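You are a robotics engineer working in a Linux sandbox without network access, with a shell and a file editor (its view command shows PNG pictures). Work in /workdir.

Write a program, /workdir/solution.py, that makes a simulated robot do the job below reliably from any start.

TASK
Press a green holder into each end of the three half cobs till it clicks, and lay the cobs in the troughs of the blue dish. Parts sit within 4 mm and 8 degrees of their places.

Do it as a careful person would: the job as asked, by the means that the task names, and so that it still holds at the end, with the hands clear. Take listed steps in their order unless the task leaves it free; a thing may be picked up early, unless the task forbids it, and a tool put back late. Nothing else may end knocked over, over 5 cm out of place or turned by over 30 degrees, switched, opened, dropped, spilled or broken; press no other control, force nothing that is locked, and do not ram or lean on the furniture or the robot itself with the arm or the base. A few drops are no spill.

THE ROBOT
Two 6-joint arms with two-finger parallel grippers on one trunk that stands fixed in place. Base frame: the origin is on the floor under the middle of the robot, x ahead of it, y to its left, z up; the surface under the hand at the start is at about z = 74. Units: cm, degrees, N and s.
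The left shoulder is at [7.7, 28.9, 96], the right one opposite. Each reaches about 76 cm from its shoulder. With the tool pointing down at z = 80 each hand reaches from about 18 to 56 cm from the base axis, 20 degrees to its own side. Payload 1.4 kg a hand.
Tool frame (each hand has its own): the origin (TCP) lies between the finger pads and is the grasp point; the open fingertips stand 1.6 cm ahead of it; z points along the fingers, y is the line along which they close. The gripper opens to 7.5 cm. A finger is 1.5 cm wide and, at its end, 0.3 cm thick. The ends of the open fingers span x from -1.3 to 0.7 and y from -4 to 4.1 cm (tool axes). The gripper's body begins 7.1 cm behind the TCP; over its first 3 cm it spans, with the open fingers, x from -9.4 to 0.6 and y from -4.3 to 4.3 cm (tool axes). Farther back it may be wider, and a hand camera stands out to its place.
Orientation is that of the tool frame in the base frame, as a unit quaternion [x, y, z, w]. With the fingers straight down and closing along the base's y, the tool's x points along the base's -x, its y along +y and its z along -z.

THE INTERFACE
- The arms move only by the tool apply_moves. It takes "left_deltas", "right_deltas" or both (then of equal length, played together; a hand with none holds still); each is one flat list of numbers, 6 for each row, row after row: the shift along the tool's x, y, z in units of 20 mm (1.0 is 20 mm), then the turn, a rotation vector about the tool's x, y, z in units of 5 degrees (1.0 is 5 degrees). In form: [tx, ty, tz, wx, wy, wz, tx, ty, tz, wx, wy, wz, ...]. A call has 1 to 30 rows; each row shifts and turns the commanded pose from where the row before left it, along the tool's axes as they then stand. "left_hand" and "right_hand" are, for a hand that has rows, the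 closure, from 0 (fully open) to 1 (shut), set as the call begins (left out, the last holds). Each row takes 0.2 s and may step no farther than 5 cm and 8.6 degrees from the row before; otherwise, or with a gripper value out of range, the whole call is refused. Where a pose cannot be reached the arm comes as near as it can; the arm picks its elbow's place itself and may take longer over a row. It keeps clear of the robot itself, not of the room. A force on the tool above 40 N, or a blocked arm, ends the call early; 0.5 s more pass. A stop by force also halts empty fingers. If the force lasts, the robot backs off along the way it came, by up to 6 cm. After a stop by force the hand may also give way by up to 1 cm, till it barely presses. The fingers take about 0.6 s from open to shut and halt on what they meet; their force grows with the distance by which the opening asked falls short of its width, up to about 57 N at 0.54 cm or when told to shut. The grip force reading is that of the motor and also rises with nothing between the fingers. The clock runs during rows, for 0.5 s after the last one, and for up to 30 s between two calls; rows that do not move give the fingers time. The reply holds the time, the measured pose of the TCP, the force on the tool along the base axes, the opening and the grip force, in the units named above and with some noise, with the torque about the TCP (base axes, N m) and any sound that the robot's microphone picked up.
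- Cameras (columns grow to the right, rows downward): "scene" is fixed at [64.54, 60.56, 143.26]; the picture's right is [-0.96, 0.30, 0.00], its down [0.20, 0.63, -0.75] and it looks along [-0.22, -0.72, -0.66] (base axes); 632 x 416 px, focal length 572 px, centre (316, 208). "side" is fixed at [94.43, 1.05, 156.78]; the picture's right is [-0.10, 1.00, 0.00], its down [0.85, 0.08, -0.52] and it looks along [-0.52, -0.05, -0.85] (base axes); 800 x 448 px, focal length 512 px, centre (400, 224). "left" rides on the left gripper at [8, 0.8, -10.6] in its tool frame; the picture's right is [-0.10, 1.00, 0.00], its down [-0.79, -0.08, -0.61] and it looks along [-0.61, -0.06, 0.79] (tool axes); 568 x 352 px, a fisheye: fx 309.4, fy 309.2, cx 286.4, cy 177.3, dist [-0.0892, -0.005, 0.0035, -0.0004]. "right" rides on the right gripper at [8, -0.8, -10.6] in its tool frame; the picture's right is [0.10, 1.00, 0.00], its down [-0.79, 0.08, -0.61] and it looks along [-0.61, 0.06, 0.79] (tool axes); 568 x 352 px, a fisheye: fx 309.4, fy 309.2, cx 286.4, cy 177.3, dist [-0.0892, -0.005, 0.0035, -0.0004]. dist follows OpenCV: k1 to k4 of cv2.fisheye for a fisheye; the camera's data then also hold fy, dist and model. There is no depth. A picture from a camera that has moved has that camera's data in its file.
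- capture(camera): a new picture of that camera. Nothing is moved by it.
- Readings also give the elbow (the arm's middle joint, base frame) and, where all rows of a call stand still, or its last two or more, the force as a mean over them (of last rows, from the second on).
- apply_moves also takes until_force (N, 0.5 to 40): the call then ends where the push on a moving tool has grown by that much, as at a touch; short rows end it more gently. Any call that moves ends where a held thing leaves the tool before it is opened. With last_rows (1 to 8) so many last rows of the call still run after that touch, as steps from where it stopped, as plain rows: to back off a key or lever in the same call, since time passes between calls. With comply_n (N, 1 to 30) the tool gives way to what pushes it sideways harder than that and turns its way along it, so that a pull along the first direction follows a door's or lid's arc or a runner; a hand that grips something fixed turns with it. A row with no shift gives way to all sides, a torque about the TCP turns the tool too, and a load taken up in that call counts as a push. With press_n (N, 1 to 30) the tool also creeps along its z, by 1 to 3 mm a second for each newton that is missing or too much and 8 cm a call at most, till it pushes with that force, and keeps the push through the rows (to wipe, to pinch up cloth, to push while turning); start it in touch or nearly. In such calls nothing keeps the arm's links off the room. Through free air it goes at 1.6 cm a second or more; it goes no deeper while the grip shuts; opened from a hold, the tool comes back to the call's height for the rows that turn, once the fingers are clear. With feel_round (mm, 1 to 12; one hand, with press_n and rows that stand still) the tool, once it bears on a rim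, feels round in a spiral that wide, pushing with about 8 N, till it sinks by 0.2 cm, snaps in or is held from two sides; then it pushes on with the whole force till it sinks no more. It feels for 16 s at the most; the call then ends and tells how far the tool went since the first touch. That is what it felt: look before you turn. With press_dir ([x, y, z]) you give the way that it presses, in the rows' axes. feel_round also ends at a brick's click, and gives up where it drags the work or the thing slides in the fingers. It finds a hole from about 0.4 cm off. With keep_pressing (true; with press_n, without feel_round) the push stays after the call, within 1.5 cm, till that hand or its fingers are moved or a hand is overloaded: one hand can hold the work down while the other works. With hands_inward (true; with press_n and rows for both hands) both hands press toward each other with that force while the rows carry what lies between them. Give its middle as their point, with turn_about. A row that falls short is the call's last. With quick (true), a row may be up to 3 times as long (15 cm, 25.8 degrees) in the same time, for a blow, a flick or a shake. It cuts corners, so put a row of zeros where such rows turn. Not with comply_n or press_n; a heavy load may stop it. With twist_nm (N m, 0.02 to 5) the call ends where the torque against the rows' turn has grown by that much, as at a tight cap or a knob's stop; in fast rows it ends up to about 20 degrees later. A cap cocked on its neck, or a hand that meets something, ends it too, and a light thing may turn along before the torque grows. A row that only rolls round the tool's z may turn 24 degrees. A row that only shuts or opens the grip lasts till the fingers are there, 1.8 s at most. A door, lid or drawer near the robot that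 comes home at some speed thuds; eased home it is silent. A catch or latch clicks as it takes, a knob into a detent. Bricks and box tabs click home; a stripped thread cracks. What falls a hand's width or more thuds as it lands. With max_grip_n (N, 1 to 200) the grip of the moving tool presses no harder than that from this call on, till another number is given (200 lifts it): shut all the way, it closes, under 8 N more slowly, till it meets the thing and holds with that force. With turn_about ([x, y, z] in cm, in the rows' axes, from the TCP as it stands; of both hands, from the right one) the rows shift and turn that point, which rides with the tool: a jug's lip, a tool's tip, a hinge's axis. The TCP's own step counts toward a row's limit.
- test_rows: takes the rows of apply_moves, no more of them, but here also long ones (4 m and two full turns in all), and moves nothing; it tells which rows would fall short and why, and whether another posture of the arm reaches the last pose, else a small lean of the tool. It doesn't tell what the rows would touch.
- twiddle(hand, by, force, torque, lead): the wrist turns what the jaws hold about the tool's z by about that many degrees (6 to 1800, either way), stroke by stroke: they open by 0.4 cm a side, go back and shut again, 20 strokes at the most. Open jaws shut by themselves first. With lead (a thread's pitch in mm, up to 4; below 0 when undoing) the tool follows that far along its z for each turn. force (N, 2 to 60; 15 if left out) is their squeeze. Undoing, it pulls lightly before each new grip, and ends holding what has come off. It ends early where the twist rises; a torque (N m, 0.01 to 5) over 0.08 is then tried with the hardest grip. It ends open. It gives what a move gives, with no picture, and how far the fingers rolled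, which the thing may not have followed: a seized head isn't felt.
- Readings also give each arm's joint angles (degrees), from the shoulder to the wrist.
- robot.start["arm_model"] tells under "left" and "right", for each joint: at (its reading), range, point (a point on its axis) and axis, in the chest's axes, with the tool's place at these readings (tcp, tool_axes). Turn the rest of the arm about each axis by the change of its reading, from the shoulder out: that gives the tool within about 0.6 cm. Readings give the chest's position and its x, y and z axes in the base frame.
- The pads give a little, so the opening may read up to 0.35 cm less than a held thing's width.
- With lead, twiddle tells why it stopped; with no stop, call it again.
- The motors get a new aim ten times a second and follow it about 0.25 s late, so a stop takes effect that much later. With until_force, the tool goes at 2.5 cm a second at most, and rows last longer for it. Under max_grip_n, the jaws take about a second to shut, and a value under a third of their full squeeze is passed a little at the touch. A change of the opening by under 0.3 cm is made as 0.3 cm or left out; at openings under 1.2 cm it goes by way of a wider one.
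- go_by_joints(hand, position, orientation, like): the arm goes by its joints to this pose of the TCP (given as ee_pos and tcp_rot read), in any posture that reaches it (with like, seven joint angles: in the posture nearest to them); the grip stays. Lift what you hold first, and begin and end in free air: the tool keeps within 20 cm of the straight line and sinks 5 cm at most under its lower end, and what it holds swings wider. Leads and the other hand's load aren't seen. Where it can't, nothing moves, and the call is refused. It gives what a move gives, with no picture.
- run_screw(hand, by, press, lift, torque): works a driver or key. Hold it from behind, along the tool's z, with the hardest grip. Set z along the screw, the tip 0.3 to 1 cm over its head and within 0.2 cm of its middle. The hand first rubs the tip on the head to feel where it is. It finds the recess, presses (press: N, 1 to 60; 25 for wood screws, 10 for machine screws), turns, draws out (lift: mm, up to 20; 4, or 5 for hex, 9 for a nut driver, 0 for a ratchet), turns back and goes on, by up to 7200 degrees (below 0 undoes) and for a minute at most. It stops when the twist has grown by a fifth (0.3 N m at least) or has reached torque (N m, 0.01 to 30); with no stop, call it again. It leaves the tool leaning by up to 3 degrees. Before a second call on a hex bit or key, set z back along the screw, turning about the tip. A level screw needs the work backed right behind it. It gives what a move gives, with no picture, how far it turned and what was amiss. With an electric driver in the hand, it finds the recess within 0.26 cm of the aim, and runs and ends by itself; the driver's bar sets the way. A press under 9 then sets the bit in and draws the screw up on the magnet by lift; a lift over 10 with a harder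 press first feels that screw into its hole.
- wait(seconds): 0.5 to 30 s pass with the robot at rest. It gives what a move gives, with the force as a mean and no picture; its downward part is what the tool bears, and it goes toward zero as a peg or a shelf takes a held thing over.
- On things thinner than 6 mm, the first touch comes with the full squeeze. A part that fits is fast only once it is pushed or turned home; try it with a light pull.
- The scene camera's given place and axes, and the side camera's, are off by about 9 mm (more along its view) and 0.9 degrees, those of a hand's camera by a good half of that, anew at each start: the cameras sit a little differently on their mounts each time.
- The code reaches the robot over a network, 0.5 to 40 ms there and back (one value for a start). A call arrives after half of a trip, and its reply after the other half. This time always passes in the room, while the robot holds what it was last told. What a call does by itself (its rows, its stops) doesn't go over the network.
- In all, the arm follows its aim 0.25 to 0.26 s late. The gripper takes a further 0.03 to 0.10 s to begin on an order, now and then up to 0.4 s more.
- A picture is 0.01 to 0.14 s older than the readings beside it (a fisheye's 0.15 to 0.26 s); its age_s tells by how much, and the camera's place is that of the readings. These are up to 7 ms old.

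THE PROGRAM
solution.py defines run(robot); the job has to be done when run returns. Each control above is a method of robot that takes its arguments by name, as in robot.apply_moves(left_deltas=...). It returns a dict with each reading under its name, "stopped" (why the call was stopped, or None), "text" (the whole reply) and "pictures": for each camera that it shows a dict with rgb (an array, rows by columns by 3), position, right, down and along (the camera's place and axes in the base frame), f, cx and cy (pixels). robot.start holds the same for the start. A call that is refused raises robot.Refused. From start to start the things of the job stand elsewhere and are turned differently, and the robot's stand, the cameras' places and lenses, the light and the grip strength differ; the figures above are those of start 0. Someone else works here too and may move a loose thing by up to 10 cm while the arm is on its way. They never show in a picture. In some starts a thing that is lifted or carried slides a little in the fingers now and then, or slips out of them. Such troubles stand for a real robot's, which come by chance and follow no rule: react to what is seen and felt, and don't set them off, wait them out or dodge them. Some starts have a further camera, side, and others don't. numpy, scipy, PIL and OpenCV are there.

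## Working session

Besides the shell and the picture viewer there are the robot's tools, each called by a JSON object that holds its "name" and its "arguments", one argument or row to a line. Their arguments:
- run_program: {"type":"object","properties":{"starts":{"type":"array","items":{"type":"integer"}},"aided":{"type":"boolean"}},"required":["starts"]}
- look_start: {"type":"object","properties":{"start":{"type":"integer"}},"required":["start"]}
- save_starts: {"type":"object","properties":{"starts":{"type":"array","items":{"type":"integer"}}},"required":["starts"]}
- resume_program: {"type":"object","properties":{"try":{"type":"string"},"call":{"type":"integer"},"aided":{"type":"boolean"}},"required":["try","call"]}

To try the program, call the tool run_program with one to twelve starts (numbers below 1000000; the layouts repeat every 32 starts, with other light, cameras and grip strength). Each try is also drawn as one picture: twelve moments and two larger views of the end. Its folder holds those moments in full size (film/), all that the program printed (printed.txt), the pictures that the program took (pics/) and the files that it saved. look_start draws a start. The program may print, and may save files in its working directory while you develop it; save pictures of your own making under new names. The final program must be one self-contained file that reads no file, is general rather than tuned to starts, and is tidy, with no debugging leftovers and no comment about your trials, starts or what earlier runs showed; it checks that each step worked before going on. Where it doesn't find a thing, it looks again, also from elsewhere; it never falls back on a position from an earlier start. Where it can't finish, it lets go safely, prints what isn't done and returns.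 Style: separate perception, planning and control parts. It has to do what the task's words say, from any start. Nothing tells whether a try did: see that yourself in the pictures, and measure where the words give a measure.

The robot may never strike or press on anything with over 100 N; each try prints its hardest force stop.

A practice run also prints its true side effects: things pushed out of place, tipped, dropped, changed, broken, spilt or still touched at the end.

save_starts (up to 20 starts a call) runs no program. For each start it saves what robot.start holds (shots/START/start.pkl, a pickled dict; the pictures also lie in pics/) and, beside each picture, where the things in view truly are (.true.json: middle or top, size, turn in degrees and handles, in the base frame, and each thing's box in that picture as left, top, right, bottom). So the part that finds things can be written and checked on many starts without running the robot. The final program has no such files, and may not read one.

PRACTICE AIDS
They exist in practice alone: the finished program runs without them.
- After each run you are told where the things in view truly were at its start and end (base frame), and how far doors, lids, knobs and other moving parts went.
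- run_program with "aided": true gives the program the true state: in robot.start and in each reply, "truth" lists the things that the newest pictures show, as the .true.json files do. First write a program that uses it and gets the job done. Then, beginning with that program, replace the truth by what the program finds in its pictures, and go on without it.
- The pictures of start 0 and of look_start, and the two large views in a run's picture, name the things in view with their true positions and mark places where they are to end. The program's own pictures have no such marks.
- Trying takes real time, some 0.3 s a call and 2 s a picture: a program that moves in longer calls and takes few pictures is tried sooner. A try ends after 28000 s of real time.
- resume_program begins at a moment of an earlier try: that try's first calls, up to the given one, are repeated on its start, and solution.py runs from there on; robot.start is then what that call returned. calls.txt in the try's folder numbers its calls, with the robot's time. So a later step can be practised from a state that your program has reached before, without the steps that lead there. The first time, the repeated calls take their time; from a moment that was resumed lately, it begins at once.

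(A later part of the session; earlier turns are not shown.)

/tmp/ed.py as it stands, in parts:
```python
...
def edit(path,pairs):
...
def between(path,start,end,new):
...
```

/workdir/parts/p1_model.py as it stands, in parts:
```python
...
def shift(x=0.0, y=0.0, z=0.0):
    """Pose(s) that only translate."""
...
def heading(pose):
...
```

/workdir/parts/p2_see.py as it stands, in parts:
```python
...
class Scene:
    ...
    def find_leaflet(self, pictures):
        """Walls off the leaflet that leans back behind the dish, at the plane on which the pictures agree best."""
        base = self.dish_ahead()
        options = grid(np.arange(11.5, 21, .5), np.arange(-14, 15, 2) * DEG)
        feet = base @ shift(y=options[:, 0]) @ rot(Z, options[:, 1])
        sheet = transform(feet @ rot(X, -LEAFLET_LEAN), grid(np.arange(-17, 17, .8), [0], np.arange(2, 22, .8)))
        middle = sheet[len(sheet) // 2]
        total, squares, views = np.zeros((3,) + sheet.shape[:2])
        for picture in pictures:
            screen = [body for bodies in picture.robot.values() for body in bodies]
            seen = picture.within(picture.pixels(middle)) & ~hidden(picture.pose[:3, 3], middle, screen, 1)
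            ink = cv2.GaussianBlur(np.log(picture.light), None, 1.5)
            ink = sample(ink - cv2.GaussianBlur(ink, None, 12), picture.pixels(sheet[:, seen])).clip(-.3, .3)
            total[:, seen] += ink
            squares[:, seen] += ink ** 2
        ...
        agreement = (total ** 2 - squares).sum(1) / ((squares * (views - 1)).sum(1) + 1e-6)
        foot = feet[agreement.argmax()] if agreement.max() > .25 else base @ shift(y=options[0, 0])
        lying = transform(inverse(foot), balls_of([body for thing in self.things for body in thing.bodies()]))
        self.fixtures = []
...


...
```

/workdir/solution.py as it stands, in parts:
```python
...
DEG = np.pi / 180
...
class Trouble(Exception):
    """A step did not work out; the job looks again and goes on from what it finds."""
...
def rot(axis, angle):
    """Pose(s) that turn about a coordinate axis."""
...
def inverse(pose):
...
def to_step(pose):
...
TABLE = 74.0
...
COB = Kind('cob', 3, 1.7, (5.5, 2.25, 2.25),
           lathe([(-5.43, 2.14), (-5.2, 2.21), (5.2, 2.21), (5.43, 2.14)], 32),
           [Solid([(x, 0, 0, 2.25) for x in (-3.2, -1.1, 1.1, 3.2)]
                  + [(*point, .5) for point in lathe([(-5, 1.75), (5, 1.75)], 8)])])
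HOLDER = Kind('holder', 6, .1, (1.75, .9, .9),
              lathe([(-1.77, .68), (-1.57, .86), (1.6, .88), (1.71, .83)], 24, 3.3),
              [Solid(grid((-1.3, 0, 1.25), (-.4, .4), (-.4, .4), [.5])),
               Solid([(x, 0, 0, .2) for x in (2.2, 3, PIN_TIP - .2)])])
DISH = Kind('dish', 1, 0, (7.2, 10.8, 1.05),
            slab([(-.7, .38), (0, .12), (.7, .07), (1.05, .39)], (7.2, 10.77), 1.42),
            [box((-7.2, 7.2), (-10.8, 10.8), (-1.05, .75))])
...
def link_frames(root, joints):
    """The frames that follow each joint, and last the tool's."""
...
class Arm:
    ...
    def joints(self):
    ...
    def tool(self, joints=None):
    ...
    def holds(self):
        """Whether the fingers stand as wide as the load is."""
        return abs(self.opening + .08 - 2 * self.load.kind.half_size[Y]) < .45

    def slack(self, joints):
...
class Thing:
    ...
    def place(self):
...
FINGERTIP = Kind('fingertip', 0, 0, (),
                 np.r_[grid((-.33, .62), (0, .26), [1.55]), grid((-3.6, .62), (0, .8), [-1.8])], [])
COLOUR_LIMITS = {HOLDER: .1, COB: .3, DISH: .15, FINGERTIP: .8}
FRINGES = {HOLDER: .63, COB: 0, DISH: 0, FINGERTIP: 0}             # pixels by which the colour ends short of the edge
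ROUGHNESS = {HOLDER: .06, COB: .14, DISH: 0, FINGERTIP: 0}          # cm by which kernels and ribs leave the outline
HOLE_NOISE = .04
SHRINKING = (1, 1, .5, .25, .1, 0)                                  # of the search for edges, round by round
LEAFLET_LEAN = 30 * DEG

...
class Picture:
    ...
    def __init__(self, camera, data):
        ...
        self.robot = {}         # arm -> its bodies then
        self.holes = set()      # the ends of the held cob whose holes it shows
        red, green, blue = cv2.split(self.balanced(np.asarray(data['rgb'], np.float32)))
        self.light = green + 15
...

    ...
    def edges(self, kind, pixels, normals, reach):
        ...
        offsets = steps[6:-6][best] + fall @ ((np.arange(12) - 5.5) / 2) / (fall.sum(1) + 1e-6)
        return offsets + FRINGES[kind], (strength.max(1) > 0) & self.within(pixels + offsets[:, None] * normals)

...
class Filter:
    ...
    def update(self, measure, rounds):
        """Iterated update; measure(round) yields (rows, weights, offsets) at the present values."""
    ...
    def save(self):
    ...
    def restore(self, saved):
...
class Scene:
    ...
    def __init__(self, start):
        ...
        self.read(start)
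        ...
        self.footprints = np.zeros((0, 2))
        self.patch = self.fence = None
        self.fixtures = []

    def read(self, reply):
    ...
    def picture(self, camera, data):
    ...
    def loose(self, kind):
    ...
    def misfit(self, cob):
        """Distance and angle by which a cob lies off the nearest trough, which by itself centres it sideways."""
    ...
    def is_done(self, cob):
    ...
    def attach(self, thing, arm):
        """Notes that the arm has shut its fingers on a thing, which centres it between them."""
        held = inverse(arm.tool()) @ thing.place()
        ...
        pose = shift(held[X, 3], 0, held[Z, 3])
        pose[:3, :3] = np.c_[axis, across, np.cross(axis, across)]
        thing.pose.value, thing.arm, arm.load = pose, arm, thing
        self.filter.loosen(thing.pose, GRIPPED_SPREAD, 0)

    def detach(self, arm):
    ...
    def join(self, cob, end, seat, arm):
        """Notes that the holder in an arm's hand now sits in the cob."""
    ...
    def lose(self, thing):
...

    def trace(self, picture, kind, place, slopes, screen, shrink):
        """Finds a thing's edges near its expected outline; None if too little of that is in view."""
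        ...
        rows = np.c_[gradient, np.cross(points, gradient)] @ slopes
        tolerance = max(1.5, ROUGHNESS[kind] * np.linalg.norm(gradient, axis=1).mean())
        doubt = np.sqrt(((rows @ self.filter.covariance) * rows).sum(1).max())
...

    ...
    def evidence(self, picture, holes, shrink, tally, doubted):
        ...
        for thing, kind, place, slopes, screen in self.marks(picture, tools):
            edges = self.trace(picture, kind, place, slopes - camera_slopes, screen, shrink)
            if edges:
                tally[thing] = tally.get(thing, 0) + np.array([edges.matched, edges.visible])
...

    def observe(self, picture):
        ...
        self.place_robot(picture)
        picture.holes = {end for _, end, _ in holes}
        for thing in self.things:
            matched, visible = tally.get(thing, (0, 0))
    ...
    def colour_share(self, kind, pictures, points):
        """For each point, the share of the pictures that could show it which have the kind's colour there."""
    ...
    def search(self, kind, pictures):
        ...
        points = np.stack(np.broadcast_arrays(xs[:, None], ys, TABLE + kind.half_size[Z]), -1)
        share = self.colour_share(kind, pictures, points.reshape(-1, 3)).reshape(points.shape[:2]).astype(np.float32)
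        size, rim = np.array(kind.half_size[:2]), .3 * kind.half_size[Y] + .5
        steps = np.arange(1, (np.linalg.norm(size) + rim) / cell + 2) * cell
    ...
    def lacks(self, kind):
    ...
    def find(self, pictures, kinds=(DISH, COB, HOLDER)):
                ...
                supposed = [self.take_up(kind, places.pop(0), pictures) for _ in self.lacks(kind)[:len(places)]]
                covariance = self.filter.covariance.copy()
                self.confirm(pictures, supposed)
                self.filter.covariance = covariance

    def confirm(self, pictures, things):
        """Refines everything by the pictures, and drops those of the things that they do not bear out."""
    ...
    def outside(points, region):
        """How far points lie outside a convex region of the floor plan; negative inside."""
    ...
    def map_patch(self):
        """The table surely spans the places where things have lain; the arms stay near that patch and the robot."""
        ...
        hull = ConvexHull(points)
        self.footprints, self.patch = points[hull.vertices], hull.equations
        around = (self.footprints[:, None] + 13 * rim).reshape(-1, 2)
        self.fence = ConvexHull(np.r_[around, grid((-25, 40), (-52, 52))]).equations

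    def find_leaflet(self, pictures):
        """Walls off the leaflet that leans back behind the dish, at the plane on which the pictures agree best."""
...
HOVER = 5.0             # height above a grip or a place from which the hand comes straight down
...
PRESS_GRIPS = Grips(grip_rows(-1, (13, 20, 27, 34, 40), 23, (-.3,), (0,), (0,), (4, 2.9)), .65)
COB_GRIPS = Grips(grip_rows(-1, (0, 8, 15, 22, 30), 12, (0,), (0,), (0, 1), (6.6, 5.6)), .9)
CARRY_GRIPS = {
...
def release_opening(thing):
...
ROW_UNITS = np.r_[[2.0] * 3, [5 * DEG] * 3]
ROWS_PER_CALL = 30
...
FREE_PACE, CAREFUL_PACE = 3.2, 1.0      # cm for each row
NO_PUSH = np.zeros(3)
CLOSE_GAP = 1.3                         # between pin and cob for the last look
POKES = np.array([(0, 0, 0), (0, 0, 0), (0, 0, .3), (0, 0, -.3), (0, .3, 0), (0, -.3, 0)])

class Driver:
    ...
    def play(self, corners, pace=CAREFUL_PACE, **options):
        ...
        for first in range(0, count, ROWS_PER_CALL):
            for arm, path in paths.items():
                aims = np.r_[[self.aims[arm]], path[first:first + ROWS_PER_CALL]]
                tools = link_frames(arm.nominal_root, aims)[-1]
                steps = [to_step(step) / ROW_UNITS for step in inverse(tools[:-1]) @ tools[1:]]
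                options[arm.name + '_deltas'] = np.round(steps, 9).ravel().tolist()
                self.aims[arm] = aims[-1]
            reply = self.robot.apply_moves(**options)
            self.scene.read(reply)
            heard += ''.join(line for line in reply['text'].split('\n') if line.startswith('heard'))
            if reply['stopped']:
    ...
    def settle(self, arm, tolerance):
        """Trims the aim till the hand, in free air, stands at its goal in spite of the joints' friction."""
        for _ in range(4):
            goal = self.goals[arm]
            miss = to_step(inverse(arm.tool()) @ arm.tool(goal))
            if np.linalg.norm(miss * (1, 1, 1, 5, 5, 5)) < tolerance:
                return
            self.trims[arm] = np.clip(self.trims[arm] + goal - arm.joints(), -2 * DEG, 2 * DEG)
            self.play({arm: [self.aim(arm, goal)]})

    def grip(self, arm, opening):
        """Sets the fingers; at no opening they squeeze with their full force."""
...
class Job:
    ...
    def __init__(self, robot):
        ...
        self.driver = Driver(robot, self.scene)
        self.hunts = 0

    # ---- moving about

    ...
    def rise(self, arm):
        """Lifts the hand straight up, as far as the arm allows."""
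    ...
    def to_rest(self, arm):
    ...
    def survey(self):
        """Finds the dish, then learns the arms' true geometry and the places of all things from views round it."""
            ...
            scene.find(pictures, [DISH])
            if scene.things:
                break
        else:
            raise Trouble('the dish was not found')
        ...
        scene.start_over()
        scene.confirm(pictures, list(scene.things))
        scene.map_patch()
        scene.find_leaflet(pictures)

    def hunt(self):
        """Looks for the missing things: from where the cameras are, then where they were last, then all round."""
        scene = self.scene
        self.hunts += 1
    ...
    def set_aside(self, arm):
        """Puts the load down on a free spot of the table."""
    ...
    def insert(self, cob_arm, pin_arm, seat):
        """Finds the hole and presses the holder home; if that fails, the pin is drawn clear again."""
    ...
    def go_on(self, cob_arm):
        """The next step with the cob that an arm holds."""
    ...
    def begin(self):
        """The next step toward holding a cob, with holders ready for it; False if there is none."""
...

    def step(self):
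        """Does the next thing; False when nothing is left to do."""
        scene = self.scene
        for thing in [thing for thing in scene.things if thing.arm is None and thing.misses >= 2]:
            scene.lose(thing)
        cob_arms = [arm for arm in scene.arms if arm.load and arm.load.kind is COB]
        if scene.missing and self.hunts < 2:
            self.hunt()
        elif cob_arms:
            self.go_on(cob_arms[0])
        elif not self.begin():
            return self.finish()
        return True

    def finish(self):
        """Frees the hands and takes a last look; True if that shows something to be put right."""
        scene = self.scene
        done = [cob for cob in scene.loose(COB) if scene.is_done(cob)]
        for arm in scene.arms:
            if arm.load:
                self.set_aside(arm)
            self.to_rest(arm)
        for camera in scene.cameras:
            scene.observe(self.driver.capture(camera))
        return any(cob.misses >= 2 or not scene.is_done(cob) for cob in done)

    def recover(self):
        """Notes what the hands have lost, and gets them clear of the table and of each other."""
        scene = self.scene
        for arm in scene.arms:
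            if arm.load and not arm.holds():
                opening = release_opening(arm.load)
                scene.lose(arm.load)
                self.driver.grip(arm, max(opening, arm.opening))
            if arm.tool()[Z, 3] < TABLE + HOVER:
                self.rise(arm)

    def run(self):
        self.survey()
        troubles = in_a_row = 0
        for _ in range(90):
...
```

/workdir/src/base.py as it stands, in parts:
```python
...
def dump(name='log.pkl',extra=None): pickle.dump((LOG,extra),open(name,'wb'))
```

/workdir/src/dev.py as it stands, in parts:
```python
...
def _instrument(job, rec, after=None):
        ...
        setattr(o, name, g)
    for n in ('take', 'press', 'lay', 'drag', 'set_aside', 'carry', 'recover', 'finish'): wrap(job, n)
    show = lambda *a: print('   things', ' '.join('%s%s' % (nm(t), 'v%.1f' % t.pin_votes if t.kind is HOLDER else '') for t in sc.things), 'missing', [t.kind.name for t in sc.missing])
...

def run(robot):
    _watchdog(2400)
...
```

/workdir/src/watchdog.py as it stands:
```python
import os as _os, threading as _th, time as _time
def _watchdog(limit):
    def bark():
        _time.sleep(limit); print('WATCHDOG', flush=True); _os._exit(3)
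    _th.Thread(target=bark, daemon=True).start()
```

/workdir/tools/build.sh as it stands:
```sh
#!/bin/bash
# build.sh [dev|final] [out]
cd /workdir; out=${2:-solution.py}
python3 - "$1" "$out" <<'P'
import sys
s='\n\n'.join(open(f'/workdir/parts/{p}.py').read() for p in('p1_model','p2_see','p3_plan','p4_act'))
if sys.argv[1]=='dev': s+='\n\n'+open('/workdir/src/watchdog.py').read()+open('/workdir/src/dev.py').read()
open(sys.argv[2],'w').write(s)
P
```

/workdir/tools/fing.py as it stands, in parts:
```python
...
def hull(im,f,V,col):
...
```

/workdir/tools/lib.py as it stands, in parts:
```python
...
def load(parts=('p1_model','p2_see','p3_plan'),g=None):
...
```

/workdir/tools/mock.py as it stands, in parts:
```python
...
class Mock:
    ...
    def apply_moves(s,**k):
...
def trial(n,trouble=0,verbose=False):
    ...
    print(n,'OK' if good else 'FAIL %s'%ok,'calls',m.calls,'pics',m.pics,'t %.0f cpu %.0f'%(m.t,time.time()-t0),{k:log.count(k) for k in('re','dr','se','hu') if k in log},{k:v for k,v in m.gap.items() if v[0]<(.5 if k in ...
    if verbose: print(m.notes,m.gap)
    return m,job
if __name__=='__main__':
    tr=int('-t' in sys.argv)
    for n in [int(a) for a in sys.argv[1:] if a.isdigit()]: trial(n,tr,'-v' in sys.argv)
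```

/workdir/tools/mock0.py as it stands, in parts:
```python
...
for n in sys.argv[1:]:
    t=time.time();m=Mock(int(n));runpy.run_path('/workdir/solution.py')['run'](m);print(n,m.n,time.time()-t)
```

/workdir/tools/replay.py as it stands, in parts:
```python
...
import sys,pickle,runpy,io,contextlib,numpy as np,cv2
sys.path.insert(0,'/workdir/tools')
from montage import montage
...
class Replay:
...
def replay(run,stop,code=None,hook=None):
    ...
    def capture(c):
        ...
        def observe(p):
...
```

```bash
cd /workdir && cp -r parts src/parts_v2 && python3 - <<'E'
import sys
sys.path.insert(0,'/workdir/tools'); from ed import *
edit(P1,[
("""        return abs(self.opening + .08 - 2 * self.load.kind.half_size[Y]) < .45
""","""        return -.5 < self.opening - 2 * self.load.kind.half_size[Y] < .6
"""),
])
edit(P2,[
("""FRINGES = {HOLDER: .63, COB: 0, DISH: 0, FINGERTIP: 0}             # pixels by which the colour ends short of the edge
ROUGHNESS = {HOLDER: .06, COB: .14, DISH: 0, FINGERTIP: 0}          # cm by which kernels and ribs leave the outline
HOLE_NOISE = .04
SHRINKING = (1, 1, .5, .25, .1, 0)                                  # of the search for edges, round by round
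""","""FRINGES = {HOLDER: .63}                 # pixels by which the colour ends short of the edge
ROUGHNESS = {HOLDER: .06, COB: .14}     # cm by which ribs and kernels leave the outline
LYING_ROUGHNESS = {HOLDER: .17, COB: .14}       # a holder may also lie on an edge
HOLE_NOISE = .04
SHRINKING = (1, 1, .5, .25, .1, 0)      # of the search for edges, round by round
ROAMING = 14.0                          # how far beside the other parts a lost thing is looked for
"""),
("""        self.holes = set()      # the ends of the held cob whose holes it shows
""",""),
("        picture.holes = {end for _, end, _ in holes}\n",""),
("offsets + FRINGES[kind],","offsets + FRINGES.get(kind, 0),"),
("def trace(self, picture, kind, place, slopes, screen, shrink):","def trace(self, picture, kind, place, slopes, screen, roughness, shrink):"),
("ROUGHNESS[kind] * np.linalg.norm(gradient","roughness * np.linalg.norm(gradient"),
("""            edges = self.trace(picture, kind, place, slopes - camera_slopes, screen, shrink)
""","""            roughness = (ROUGHNESS if thing and thing.arm else LYING_ROUGHNESS).get(kind, 0)
            edges = self.trace(picture, kind, place, slopes - camera_slopes, screen, roughness, shrink)
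"""),
("""        pose[:3, :3] = np.c_[axis, across, np.cross(axis, across)]
""","""        pose[:3, :3] = np.c_[axis, across, np.cross(axis, across)]
        if thing.kind is HOLDER and arm.opening > 2 * HOLDER.half_size[Y] + .1:
            pose = pose @ rot(X, np.pi / 4)
"""),
('''        """Notes that the arm has shut its fingers on a thing, which centres it between them."""''','''        """Notes that the arm's fingers have centred a thing between them; a holder that seems thick lay on an edge."""'''),
("""        self.patch = self.fence = None
""","""        self.patch = self.fence = None
        self.all_seen = False
"""),
("""        share = self.colour_share(kind, pictures, points.reshape(-1, 3)).reshape(points.shape[:2]).astype(np.float32)
""","""        share = np.zeros(points.shape[:2], np.float32)
        near = self.outside(points, self.patch) < ROAMING if self.all_seen else share == 0
        share[near] = self.colour_share(kind, pictures, points[near])
"""),
("""                covariance = self.filter.covariance.copy()
                self.confirm(pictures, supposed)
                self.filter.covariance = covariance
""","""                values, covariance = self.filter.save()
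                self.confirm(pictures, supposed)
                if set(supposed) & set(self.things):
                    values = self.filter.save()[0]
                self.filter.restore((values, covariance))
"""),
("""        self.footprints, self.patch = points[hull.vertices], hull.equations
""","""        self.footprints, self.patch = points[hull.vertices], hull.equations
        self.all_seen |= not self.missing
"""),
])
edit(P3,[
("(6.6, 5.6)), .9)","(6.6, 5.6)), 1.1)"),
])
edit(P4,[
("""            for arm, path in paths.items():
                aims = np.r_[[self.aims[arm]], path[first:first + ROWS_PER_CALL]]
                tools = link_frames(arm.nominal_root, aims)[-1]
                steps = [to_step(step) / ROW_UNITS for step in inverse(tools[:-1]) @ tools[1:]]
                options[arm.name + '_deltas'] = np.round(steps, 9).ravel().tolist()
                self.aims[arm] = aims[-1]
            reply = self.robot.apply_moves(**options)
            self.scene.read(reply)
""","""            stretches = {arm: path[first:first + ROWS_PER_CALL] for arm, path in paths.items()}
            for arm, aims in stretches.items():
                tools = link_frames(arm.nominal_root, np.r_[[self.aims[arm]], aims])[-1]
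                steps = [to_step(step) / ROW_UNITS for step in inverse(tools[:-1]) @ tools[1:]]
                options[arm.name + '_deltas'] = np.round(steps, 9).ravel().tolist()
            try:
                reply = self.robot.apply_moves(**options)
            except self.robot.Refused as refusal:
                self.goals = {arm: arm.joints() for arm in paths}
                raise Trouble(f'a move was refused: {refusal}') from refusal
            self.aims.update({arm: aims[-1] for arm, aims in stretches.items()})
            self.scene.read(reply)
"""),
("""        for _ in range(4):
            goal = self.goals[arm]
            miss = to_step(inverse(arm.tool()) @ arm.tool(goal))
            if np.linalg.norm(miss * (1, 1, 1, 5, 5, 5)) < tolerance:
                return
            self.trims[arm] = np.clip(self.trims[arm] + goal - arm.joints(), -2 * DEG, 2 * DEG)
""","""        goal = self.goals[arm]
        for leniency in np.linspace(1, 2.5, 8):
            miss = to_step(inverse(arm.tool()) @ arm.tool(goal))
            if np.linalg.norm(miss * (1, 1, 1, 5, 5, 5)) < tolerance * leniency:
                return
            self.trims[arm] = np.clip(self.trims[arm] + .6 * (goal - arm.joints()), -MOST_TRIM, MOST_TRIM)
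"""),
("NO_PUSH = np.zeros(3)\n","NO_PUSH = np.zeros(3)\nMOST_TRIM = 3.5 * DEG\n"),
("""        self.hunts = 0

    # ---- moving""","""        self.surveyed = False
        self.hunts = 0          # in a row that left something missing
        self.reviews = 0        # of all places, when no next step was found

    # ---- moving"""),
("""        scene.confirm(pictures, list(scene.things))
        scene.map_patch()
        scene.find_leaflet(pictures)
""","""        scene.confirm(pictures, list(scene.things))
        if scene.dish in scene.missing:
            raise Trouble('the dish was not found')
        scene.map_patch()
        scene.find_leaflet(pictures)
        self.surveyed = True
"""),
("""            if scene.things:
                break
""","""            if scene.dish in scene.things:
                break
"""),
])
between(P4,"    def step(self):","def run(robot):",'''    def step(self):
        """Does the next thing; False when nothing is left to do."""
        scene = self.scene
        for thing in [thing for thing in scene.things if thing.arm is None and thing.misses >= 2]:
            scene.lose(thing)
        cob_arms = [arm for arm in scene.arms if arm.load and arm.load.kind is COB]
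        if not self.surveyed:
            self.survey()
        elif scene.missing and self.hunts < 2:
            self.hunt()
        elif cob_arms:
            self.go_on(cob_arms[0])
        elif not self.begin():
            return self.review()
        return True

    def clear_hands(self):
        for arm in self.scene.arms:
            if arm.load:
                self.set_aside(arm)
            self.to_rest(arm)

    def review(self):
        """Frees the hands and takes a last look; True if there is something to look for or to put right."""
        scene = self.scene
        self.clear_hands()
        for camera in scene.cameras:
            scene.observe(self.driver.capture(camera))
        doubtful = [thing for thing in scene.loose(HOLDER) + scene.loose(COB)
                    if thing.misses >= 2 or thing.kind is HOLDER or not scene.is_done(thing)]
        if self.reviews >= 3 or not (doubtful or scene.lacks(COB)):
            return False
        self.reviews, self.hunts = self.reviews + 1, 0
        for thing in doubtful:
            scene.lose(thing)
        return True

    def recover(self):
        """Notes what the hands have lost, and gets them clear of the table."""
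        scene = self.scene
        for arm in scene.arms:
            if arm.load and not arm.holds():
                opening = release_opening(arm.load)
                scene.lose(arm.load)
                self.driver.grip(arm, max(opening, arm.opening))
            if arm.tool()[Z, 3] < TABLE + HOVER:
                self.rise(arm)

    def persist(self, step, most_steps):
        """Repeats a step, and recovers from troubles, till it returns False; True if it came to that."""
        in_a_row = 0
        for _ in range(most_steps):
            try:
                if in_a_row:
                    self.recover()
                if not step():
                    return True
                in_a_row = 0
            except Trouble as trouble:
                print('Trouble:', trouble)
                in_a_row += 1
                if in_a_row > 8:
                    break
        return False

    def report(self):
        scene = self.scene
        faults = [f'a cob has {len(cob.holders)} of its 2 holders' + ' and is not in a trough' * (scene.misfit(cob)[0] > .4)
                  for cob in scene.things if cob.kind is COB and not scene.is_done(cob)]
        faults += [f'a {thing.kind.name} was not found' for thing in scene.missing]
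        print('Not done: ' + '; '.join(faults) if faults else 'Done.')

    def run(self):
        if not self.persist(self.step, 90) and self.surveyed:
            self.persist(self.clear_hands, 5)
        self.report()


''')
E
sed -i "s/'recover', 'finish'/'recover', 'review'/" src/dev.py
tools/build.sh dev && cd tools && timeout 500 python3 - <<'E'
from replay import *
# new perception code on the recorded close-ups of the holder that lay on its edge
job,r,G0=replay('015_start7',336)
G={};exec(open('/workdir/solution.py').read(),G)
import pickle
sc=job.scene
print([ (t.kind.name,t.place()[:2,3]) for t in sc.things],[t.kind.name for t in sc.missing])
E
```

```text
Trouble: a holder is not where it was
Trouble: a holder is not where it was
[('dish', array([52.9 , -1.12])), ('cob', array([52.94, -0.85])), ('cob', array([58.17, -4.98])), ('cob', array([55.6 , 25.03])), ('holder', array([39.93,  8.93])), ('holder', array([ 82.51, -40.05]))] []
```

```bash
cd /workdir/tools && (timeout 500 python3 mock.py 7 0 1 > ../out/m1.txt 2>&1 & timeout 500 python3 mock.py 13 2 3 -t > ../out/m2.txt 2>&1; wait); cut -c1-400 ../out/m1.txt ../out/m2.txt
```

```text
7 OK calls 371 pics 105 t 696 cpu 51 {'re': 6, 'dr': 1} {} [] {}
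0 OK calls 373 pics 117 t 700 cpu 54 {'re': 14, 'dr': 3, 'hu': 2} {'table': (-1.45, 'dr226')} [] {'a holder is not where it was': 1}
Traceback (most recent call last):
  File "/workdir/tools/mock.py", line 184, in trial
    with contextlib.redirect_stdout(sys.stdout if verbose else buf): job.run()
                                                                     ~~~~~~~^^
  File "/workdir/parts/p4_act.py", line 613, in run
    self.report()
    ~~~~~~~~~~~^^
  File "/workdir/parts/p4_act.py", line 605, in report
    faults = [f'a cob has {len(cob.holders)} of its 2 holders' + ' and is not in a trough' * (scene.misfit(cob)[0] > .4)
                                                                 ~~~~~~~~~~~~~~~~~~~~~~~~~~^~~~~~~~~~~~~~~~~~~~~~~~~~~~~
TypeError: can't multiply sequence by non-int of type 'numpy.bool'
1 FAIL [(0, 20.35), (2, 0.08), (2, 0.01)] calls 247 pics 92 t 470 cpu 46 {'re': 1, 'hu': 3} {} [] {}
13 FAIL [(2, 0.01), (2, 0.05), (1, 5.31)] calls 443 pics 255 t 925 cpu 111 {'re': 7, 'hu': 15} {'load': (-0.68, 'ta91')} ['DROP6.6', 'DROP4.6', 'DROP8.1', 'MOVED', 'DROP4.5', 'DROP6.5'] {'the held thing left the tool': 5, 'Not done: a cob was not found': 1}
Traceback (most recent call last):
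  File "/workdir/tools/mock.py", line 184, in trial
    with contextlib.redirect_stdout(sys.stdout if verbose else buf): job.run()
                                                                     ~~~~~~~^^
  File "/workdir/parts/p4_act.py", line 613, in run
    self.report()
    ~~~~~~~~~~~^^
  File "/workdir/parts/p4_act.py", line 605, in report
    faults = [f'a cob has {len(cob.holders)} of its 2 holders' + ' and is not in a trough' * (scene.misfit(cob)[0] > .4)
                                                                 ~~~~~~~~~~~~~~~~~~~~~~~~~~^~~~~~~~~~~~~~~~~~~~~~~~~~~~~
TypeError: can't multiply sequence by non-int of type 'numpy.bool'
2 FAIL [(0, 24.41), (2, 0.03), (2, 0.03)] calls 371 pics 138 t 685 cpu 72 {'re': 21, 'dr': 11, 'hu': 8} {'table': (-1.54, 'dr252')} ['MOVED', 'MOVED', 'DROP5.1'] {'a dish is not where it was': 1, 'the held thing left the tool': 1, 'a holder is not where it was': 10}
Traceback (most recent call last):
  File "/workdir/tools/mock.py", line 184, in trial
    with contextlib.redirect_stdout(sys.stdout if verbose else buf): job.run()
                                                                     ~~~~~~~^^
  File "/workdir/parts/p4_act.py", line 613, in run
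    self.report()
    ~~~~~~~~~~~^^
  File "/workdir/parts/p4_act.py", line 605, in report
    faults = [f'a cob has {len(cob.holders)} of its 2 holders' + ' and is not in a trough' * (scene.misfit(cob)[0] > .4)
                                                                 ~~~~~~~~~~~~~~~~~~~~~~~~~~^~~~~~~~~~~~~~~~~~~~~~~~~~~~~
TypeError: can't multiply sequence by non-int of type 'numpy.bool'
3 FAIL [(0, 25.82), (2, 0.11), (0, 24.2)] calls 236 pics 120 t 446 cpu 62 {'re': 29, 'hu': 8} {} ['DROP4.8', 'DROP7.3', 'DROP7.2', 'MOVED'] {'the held thing left the tool': 3}
```

```bash
cd /workdir && python3 - <<'E'
import sys
sys.path.insert(0,'/workdir/tools'); from ed import *
edit(P4,[("""        faults = [f'a cob has {len(cob.holders)} of its 2 holders' + ' and is not in a trough' * (scene.misfit(cob)[0] > .4)
                  for cob in scene.things if cob.kind is COB and not scene.is_done(cob)]
""","""        faults = [f'a cob has {len(cob.holders)} of its 2 holders and lies {scene.misfit(cob)[0]:.1f} cm off a trough'
                  for cob in scene.things if cob.kind is COB and not scene.is_done(cob)]
""")])
edit('/workdir/tools/mock.py',[("    if verbose: print(m.notes,m.gap)\n","""    if verbose: print(m.notes,m.gap)
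    if not good:
        f=lambda t:'%s%d%s@%.0f'%(t.kind.name[0],len(t.holders),t.place()[:2,3].round(1),heading(t.place())/DEG)
        print('   true',*map(f,m.things));print('   est ',*map(f,job.scene.things),'missing',*map(f,job.scene.missing),flush=True)
        import copy;pickle.dump(dict(things=[(t.kind.name,t.place(),t.holders) for t in job.scene.things]),open(f'/workdir/out/fail{n}.pkl','wb'))
""")])
E
cd tools; (timeout 2400 python3 mock.py $(seq 1 2 31) > ../out/m1.txt 2>&1 & timeout 2400 python3 mock.py $(seq 0 2 31) > ../out/m2.txt 2>&1; wait); cut -c1-330 ../out/m1.txt ../out/m2.txt
```

```text
Still running in the background as job /tmp/bash_jobs.1000/332fc9392be9 (pid 4529).
```

```bash
cd /workdir; cut -c1-330 out/m1.txt out/m2.txt
```

```text
1 FAIL [(0, 20.35), (2, 0.08), (2, 0.01)] calls 247 pics 92 t 470 cpu 54 {'re': 1, 'hu': 3} {} [] {'Not done: a cob has 0 of its 2 holders and lies 19.8 cm off a trough': 1}
   true d0[55.8 -0.6]@-127 c0[57.4 22.5]@30 c2[55.8 -0.5]@-127 c2[50.6  3.3]@-127 h0[61.8 15.6]@72 h0[74.6 10.1]@4
   est  d0[55.6 -0.5]@53 c2[55.6 -0.4]@53 c2[50.3  3.4]@-127 c0[57.1 22.6]@30 h0[61.5 15.7]@72 h0[74.3 10.3]@4 missing
3 OK calls 423 pics 117 t 762 cpu 85 {'re': 11, 'dr': 3, 'hu': 1} {'table': (-1.4, 'dr277')} [] {'a holder is not where it was': 1}
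5 FAIL [(0, 21.72), (2, 0.05), (2, 0.05)] calls 274 pics 104 t 500 cpu 57 {'re': 6, 'hu': 3} {} [] {'Not done: a cob has 0 of its 2 holders and lies 19.9 cm off a trough': 1}
   true d0[56.8 -1.6]@-135 c0[57.8 24. ]@46 c2[56.8 -1.6]@-135 c2[52.1  3. ]@-135 h0[67.5 18.1]@61 h0[74.7 13.6]@32
   est  d0[57.3 -1.4]@45 c2[57.4 -1.3]@45 c2[52.7  3.2]@45 c0[58.3 24.2]@46 h0[68.  18.4]@61 h0[75.2 13.9]@33 missing
7 OK calls 371 pics 105 t 696 cpu 68 {'re': 6, 'dr': 1} {} [] {}
9 OK calls 338 pics 101 t 645 cpu 58 {'re': 6, 'dr': 1} {} [] {}
11 OK calls 335 pics 101 t 622 cpu 59 {'re': 5} {} [] {}
13 OK calls 376 pics 105 t 740 cpu 71 {'re': 6} {} [] {}
15 FAIL [(0, 21.98), (2, 0.01), (2, 0.0)] calls 258 pics 104 t 485 cpu 62 {'re': 5, 'hu': 4} {} [] {'Not done: a cob has 0 of its 2 holders and lies 20.4 cm off a trough': 1}
   true d0[59.2 -6. ]@-133 c0[60.4 19.6]@-141 c2[59.2 -6. ]@-133 c2[54.4 -1.5]@-133 h0[73.3 10.6]@94 h0[72.2 -1.1]@50
   est  c2[54.7 -1.5]@47 c2[59.5 -6. ]@47 d0[59.5 -6. ]@47 c0[60.7 19.6]@39 h0[73.6 10.6]@94 h0[72.5 -1.2]@50 missing
17 OK calls 384 pics 118 t 720 cpu 72 {'re': 7, 'dr': 1, 'hu': 2} {} [] {}
19 FAIL [(0, 20.83), (2, 0.03), (2, 0.04)] calls 387 pics 98 t 699 cpu 73 {'re': 21, 'dr': 12} {'table': (-1.2, 'dr356')} [] {'a holder is not where it was': 10, 'Not done: a cob has 0 of its 2 holders and lies 18.9 cm off a trough': 1}
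   true d0[54.2 -3.1]@-136 c0[55.1 21.7]@70 c2[49.6  1.6]@-136 c2[54.2 -3.1]@44 h0[62.6 14.4]@75 h0[46.4 12.9]@-105
   est  d0[54.  -2.9]@44 c2[49.4  1.7]@44 c2[54. -3.]@44 c0[54.8 21.8]@70 h0[46.2 13. ]@-104 h0[62.3 14.6]@75 missing
21 FAIL [(0, 22.18), (2, 0.06), (2, 0.06)] calls 644 pics 294 t 1129 cpu 157 {'re': 41, 'dr': 37, 'hu': 36} {'table': (-1.17, 'dr286')} [] {'a holder is not where it was': 36, 'Not done: a cob has 0 of its 2 holders and lies 21.3 cm off a trough': 1}
   true d0[51.6 -3.7]@-133 c0[55.4 21.2]@6 c2[51.6 -3.7]@-133 c2[46.9  0.8]@47 h0[62.5 14.7]@68 h0[61.4  7.6]@-15
   est  d0[51. -4.]@47 c2[51.  -4.1]@47 c2[46.3  0.5]@-133 c0[54.8 20.9]@6 h0[60.8  7.3]@-15 h0[62.  14.4]@68 missing
23 OK calls 406 pics 113 t 753 cpu 68 {'re': 9, 'dr': 2} {} [] {}
25 OK calls 406 pics 117 t 746 cpu 67 {'re': 8, 'dr': 1, 'hu': 1} {} [] {}
27 OK calls 373 pics 111 t 682 cpu 60 {'re': 7, 'dr': 1, 'hu': 1} {} [] {}
29 OK calls 362 pics 103 t 690 cpu 61 {'re': 7, 'dr': 1} {} [] {}
31 FAIL [(2, 0.02), (0, 11.58), (0, 26.31)] calls 323 pics 109 t 624 cpu 116 {'re': 13, 'hu': 2} {} ['DROP4.8'] {'the holder did not click in': 1, 'the left hand does not hold its cob': 1, 'a holder is not where it was': 9, 'Not done: a cob has 0 of its 2 holders and lies 6.9 cm off a trough; a cob was not found; a holder was no
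   true d0[40.5 43.1]@-90 c2[47.  43.1]@-90 c0[22.4 42.7]@119 c0[33.  30.4]@-179 h0[40.5 61. ]@116 h0[42.2 17.1]@60 h0[45.8 62.5]@87 h0[35.8 20.4]@165
   est  d0[39.7 42.8]@90 c2[46.2 42.8]@90 c0[21.6 42.6]@119 h0[41.2 16.9]@60 h0[39.8 60.7]@116 missing c0[35.8 52.1]@126 h0[34.9 20.3]@164 h0[45.1 62.2]@87
0 OK calls 373 pics 117 t 700 cpu 68 {'re': 14, 'dr': 3, 'hu': 2} {'table': (-1.45, 'dr226')} [] {'a holder is not where it was': 1}
2 FAIL [(0, 22.84), (2, 0.04), (2, 0.07)] calls 346 pics 104 t 640 cpu 68 {'re': 19, 'dr': 11, 'hu': 2} {'cob': (-0.31, 'ta31'), 'table': (-1.42, 'dr335')} [] {'a holder is not where it was': 10, 'Not done: a cob has 0 of its 2 holders and lies 21.8 cm off a trough': 1}
   true d0[ 51.8 -11.7]@-135 c0[56.2 13.9]@91 c2[ 56.4 -16.4]@-135 c2[ 51.7 -11.8]@45 h0[65.4  5. ]@66 h0[55.5  2.9]@0
   est  c2[ 55.7 -16.6]@45 c2[ 51.1 -12. ]@45 c0[55.5 13.6]@91 h0[54.8  2.7]@0 d0[ 51.1 -11.9]@45 h0[64.6  4.7]@66 missing
4 FAIL [(0, 20.63), (2, 0.0), (2, 0.01)] calls 725 pics 264 t 1252 cpu 169 {'re': 56, 'dr': 50, 'hu': 22} {'table': (-1.56, 'dr266')} [] {'a holder is not where it was': 49, 'Not done: a cob has 0 of its 2 holders and lies 19.4 cm off a trough; a holder was not found': 1}
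   true d0[54.1 -2. ]@-136 c0[57.1 21.9]@-178 c2[54.1 -2. ]@-136 c2[58.6 -6.7]@44 h0[67.9 13.4]@56 h0[45.1 11.7]@45
   est  d0[54.9 -1.3]@44 c2[54.8 -1.4]@44 c0[57.8 22.5]@2 c2[59.4 -6.1]@44 h0[45.8 12.4]@45 missing h0[69.6 15.2]@174
6 OK calls 405 pics 113 t 761 cpu 76 {'re': 14, 'dr': 4} {'table': (-1.48, 'dr258')} [] {'a holder is not where it was': 1}
8 FAIL [(0, 33.92), (2, 0.08), (2, 0.02)] calls 344 pics 206 t 743 cpu 187 {'re': 3, 'hu': 10} {} [] {'Not done: a cob was not found': 1}
   true d0[53.2 -5.2]@-135 c0[ 46.7 -29.8]@-180 c2[48.5 -0.6]@-135 c2[53.2 -5.2]@-135 h0[67.4 10.4]@46 h0[ 45.3 -23.4]@-118
   est  c2[49.  -1.2]@45 c2[53.7 -5.8]@45 d0[53.7 -5.8]@45 h0[68.   9.8]@46 h0[ 45.8 -24. ]@-118 missing c0[ 59.4 -19. ]@48
10 OK calls 398 pics 117 t 743 cpu 67 {'re': 8, 'dr': 1, 'hu': 1} {} [] {}
12 OK calls 340 pics 99 t 649 cpu 65 {'re': 5} {'arms': (0.36, 'pr78')} [] {}
14 OK calls 445 pics 115 t 823 cpu 71 {'re': 6} {} [] {}
16 OK calls 369 pics 103 t 684 cpu 62 {'re': 5, 'dr': 1, 'se': 1} {} [] {}
18 OK calls 380 pics 106 t 725 cpu 62 {'re': 6} {} [] {}
20 FAIL [(0, 14.47), (2, 0.12), (0, 25.13)] calls 150 pics 75 t 287 cpu 35 {'re': 2, 'hu': 3} {} [] {'Not done: a cob has 0 of its 2 holders and lies 11.3 cm off a trough; a cob has 0 of its 2 holders and lies 24.5 cm off a trough': 1}
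   true d0[61.6  6.3]@-137 c0[56.  25.5]@-104 c2[57.2 11.2]@-137 c0[34.8 -0.4]@25 h0[69.  23.3]@68 h0[69.6 13.6]@141 h0[73.3 18.7]@13 h0[56.6 -9.8]@162
   est  d0[62.   5.9]@43 c2[57.6 10.8]@43 c0[56.4 25.1]@76 c0[35.2 -0.8]@25 h0[ 57.1 -10.2]@162 h0[69.4 22.9]@68 h0[70.  13.3]@141 h0[73.7 18.3]@13 missing
22 OK calls 430 pics 113 t 805 cpu 72 {'re': 6} {} [] {}
24 OK calls 447 pics 123 t 794 cpu 70 {'re': 8, 'dr': 1, 'hu': 1} {} [] {}
26 FAIL [(0, 18.35), (0, 12.79), (2, 0.03)] calls 132 pics 71 t 267 cpu 33 {'re': 2, 'hu': 3} {'arms': (-1.32, 'pr59')} [] {'the holder slid off the cob': 1, 'Not done: a cob has 0 of its 2 holders and lies 7.7 cm off a trough; a cob has 0 of its 2 holders and lies 16.4 cm off a trough': 1}
   true d0[60.7  3.5]@-140 c0[61.7 26.1]@-155 c0[48.4 18.4]@-148 c2[56.5  8.5]@-140 h0[73.3 21. ]@78 h0[70.1 15.7]@156 h0[74.3  9.2]@34 h0[57.7 -9.8]@-92
   est  d0[61.5  3.3]@40 c2[57.4  8.4]@-140 c0[49.3 18.3]@32 c0[62.7 25.9]@25 h0[58.4 -9.9]@-92 h0[75.1  8.9]@34 h0[71.  15.4]@156 h0[74.2 20.8]@77 missing
```

```bash
cd /workdir && tail -4 out/m2.txt | cut -c1-300; cat tools/lib.py tools/truth.py | head -80; python3 - <<'E'
import sys
sys.path.insert(0,'/workdir/tools'); from ed import *
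edit(P2,[("""        foot = feet[agreement.argmax()] if agreement.max() > .25 else base @ shift(y=options[0, 0])
        lying =""","""        self.wall_off(feet[agreement.argmax()] if agreement.max() > .25 else base @ shift(y=options[0, 0]))

    def wall_off(self, foot):
        \"\"\"Forbids the room behind the leaflet's foot, and beside it behind the farthest part.\"\"\"
        lying =""")])
E
```

```text
   true d0[60.7  3.5]@-140 c0[61.7 26.1]@-155 c0[48.4 18.4]@-148 c2[56.5  8.5]@-140 h0[73.3 21. ]@78 h0[70.1 15.7]@156 h0[74.3  9.2]@34 h0[57.7 -9.8]@-92
   est  d0[61.5  3.3]@40 c2[57.4  8.4]@-140 c0[49.3 18.3]@32 c0[62.7 25.9]@25 h0[58.4 -9.9]@-92 h0[75.1  8.9]@34 h0[71.  15.4]@156 h0[74.2 20.8]@77 missing
28 OK calls 502 pics 139 t 912 cpu 88 {'re': 25, 'dr': 10, 'se': 1, 'hu': 2} {'table': (-2.15, 'dr302')} [] {'a holder is not where it was': 6}
30 OK calls 357 pics 99 t 667 cpu 63 {'re': 4} {} [] {}
import sys,pickle,time,json,glob,os
sys.path.insert(0,'/workdir/tools')
def load(parts=('p1_model','p2_see','p3_plan'),g=None):
    for p in parts:
        f=f'/workdir/parts/{p}.py';exec(compile(open(f).read(),f,'exec'),g)
load(g=globals())
np.set_printoptions(precision=2,suppress=True,linewidth=200)
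from montage import montage
KIND={'corn dish':DISH,'half corn cob':COB,'corn holder':HOLDER}
def true_things(tr):
    out=[]
    for t in tr:
        if t['name'] in KIND:
            k=KIND[t['name']];T=shift(*t['centre'])@rot(Z,(t['yaw']+180*(k is HOLDER))*DEG)
            out.append((k,T@shift(-1.1) if k is HOLDER else T))
    return out
def compare(sc,tr):
    tt=true_things(tr);A=[];B=[]
    for t in sc.things:
        T=min((T for k,T in tt if k is t.kind),key=lambda T:np.linalg.norm((T-t.place())[:3,3]));A.append(t.place());B.append(T)
    A,B=np.array(A),np.array(B);a,b=A[:,:2,3],B[:,:2,3];ca,cb=a.mean(0),b.mean(0);za=(a-ca)@[1,1j];zb=(b-cb)@[1,1j];th=np.angle((zb*za.conj()).sum())
    e=abs(za*np.exp(1j*th)-zb);per=np.array([360 if t.kind is HOLDER else 180 for t in sc.things]);dy=((heading(B)-heading(A)-th)/DEG+per/2)%per-per/2
    return cb-ca,th/DEG,e,dy
def draw(sc,p,rgb,S=2):
    im=cv2.resize(np.ascontiguousarray((255*(rgb[...,::-1]/255.)**.75).astype(np.uint8)),None,fx=S,fy=S,interpolation=cv2.INTER_CUBIC)
    _,tools=sc.place_robot(p)
    for thing,kind,place,slopes,screen in sc.marks(p,tools):
        c=p.contour(kind,place)
        if c is None: continue
        local,u,n,_=c;vis=p.within(u)&on_outline(kind,local)&~hidden(p.pose[:3,3],transform(place,local),screen,.12);off,ok=p.edges(kind,u,n,3)
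        for a,v,o,k in zip(u,vis,off,ok):
            if v: cv2.circle(im,tuple(((a+.5)*S-.5).round().astype(int)),1,(255,0,255) if k and abs(o)<1.5 else (0,0,255),-1)
        if kind is HOLDER: cv2.drawMarker(im,tuple(((p.pixels(transform(place,np.array([[PIN_TIP,0,0]])))[0]+.5)*S-.5).clip(-9,9999).round().astype(int)),(255,255,0),0,7)
    return im
import json,pickle,glob,numpy as np
from scipy.spatial.transform import Rotation as Rot
from scipy.optimize import least_squares
def things(s):
    th={}
    for f in glob.glob(f'/workdir/shots/{s}/pics/*.true.json'):
        for t in json.load(open(f))['things']:
            th[(t['name'],tuple(t['centre']))]=t
    return list(th.values())
def camR(p): return np.array([p['right'],p['down'],p['along']],float).T
def proj(p,R,c,X):
    q=(X-c)@R
    if p.get('model')=='fisheye':
        r=np.hypot(q[:,0],q[:,1]);th=np.arctan2(r,q[:,2]);k=p['dist']
        td=th*(1+k[0]*th**2+k[1]*th**4+k[2]*th**6+k[3]*th**8)
        return np.c_[p['f']*td*q[:,0]/r+p['cx'],p['fy']*td*q[:,1]/r+p['cy']]
    return np.c_[p['f']*q[:,0]/q[:,2]+p['cx'],p['f']*q[:,1]/q[:,2]+p['cy']]
def corners(t):
    s=np.array(t['size'])
    if t['name']=='corn holder': s=s[::-1]
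    C=np.array([[a,b,c] for a in(-.5,.5) for b in(-.5,.5) for c in(-.5,.5)])*s
    return Rot.from_euler('z',t['yaw'],degrees=True).apply(C)+t['centre']
def fitcam(p,T,shape):
    T=[t for t in T if 'box' in t and t['name'] in('corn holder','half corn cob','corn dish') and t['box'][0]>1 and t['box'][1]>1 and t['box'][2]<shape[1]-2 and t['box'][3]<shape[0]-2]
    R0=camR(p);c0=np.array(p['position'])
    def res(x):
        R=Rot.from_rotvec(x[3:]).as_matrix()@R0;o=[]
        for t in T:
            u=proj(p,R,c0+x[:3],corners(t));o+=list(np.r_[u.min(0),u.max(0)]-t['box'])
        return np.array(o)
    if len(T)<3: return None
    r=least_squares(res,np.zeros(6),loss='soft_l1')
    return r.x,np.sqrt(np.mean(r.fun**2)),len(T),np.sqrt(np.mean(res(np.zeros(6))**2))
if __name__=='__main__':
    np.set_printoptions(precision=2,suppress=True,linewidth=200)
    for s in range(8):
        d=pickle.load(open(f'shots/{s}/start.pkl','rb'))
        for c,p in d['pictures'].items():
            r=fitcam(p,json.load(open(f'shots/{s}/pics/000_{c}.true.json'))['things'],p['rgb'].shape)
            if r: print(s,c,r[0][:3],np.degrees(r[0][3:]),'rms %.2f n %d rms0 %.1f'%r[1:])
```

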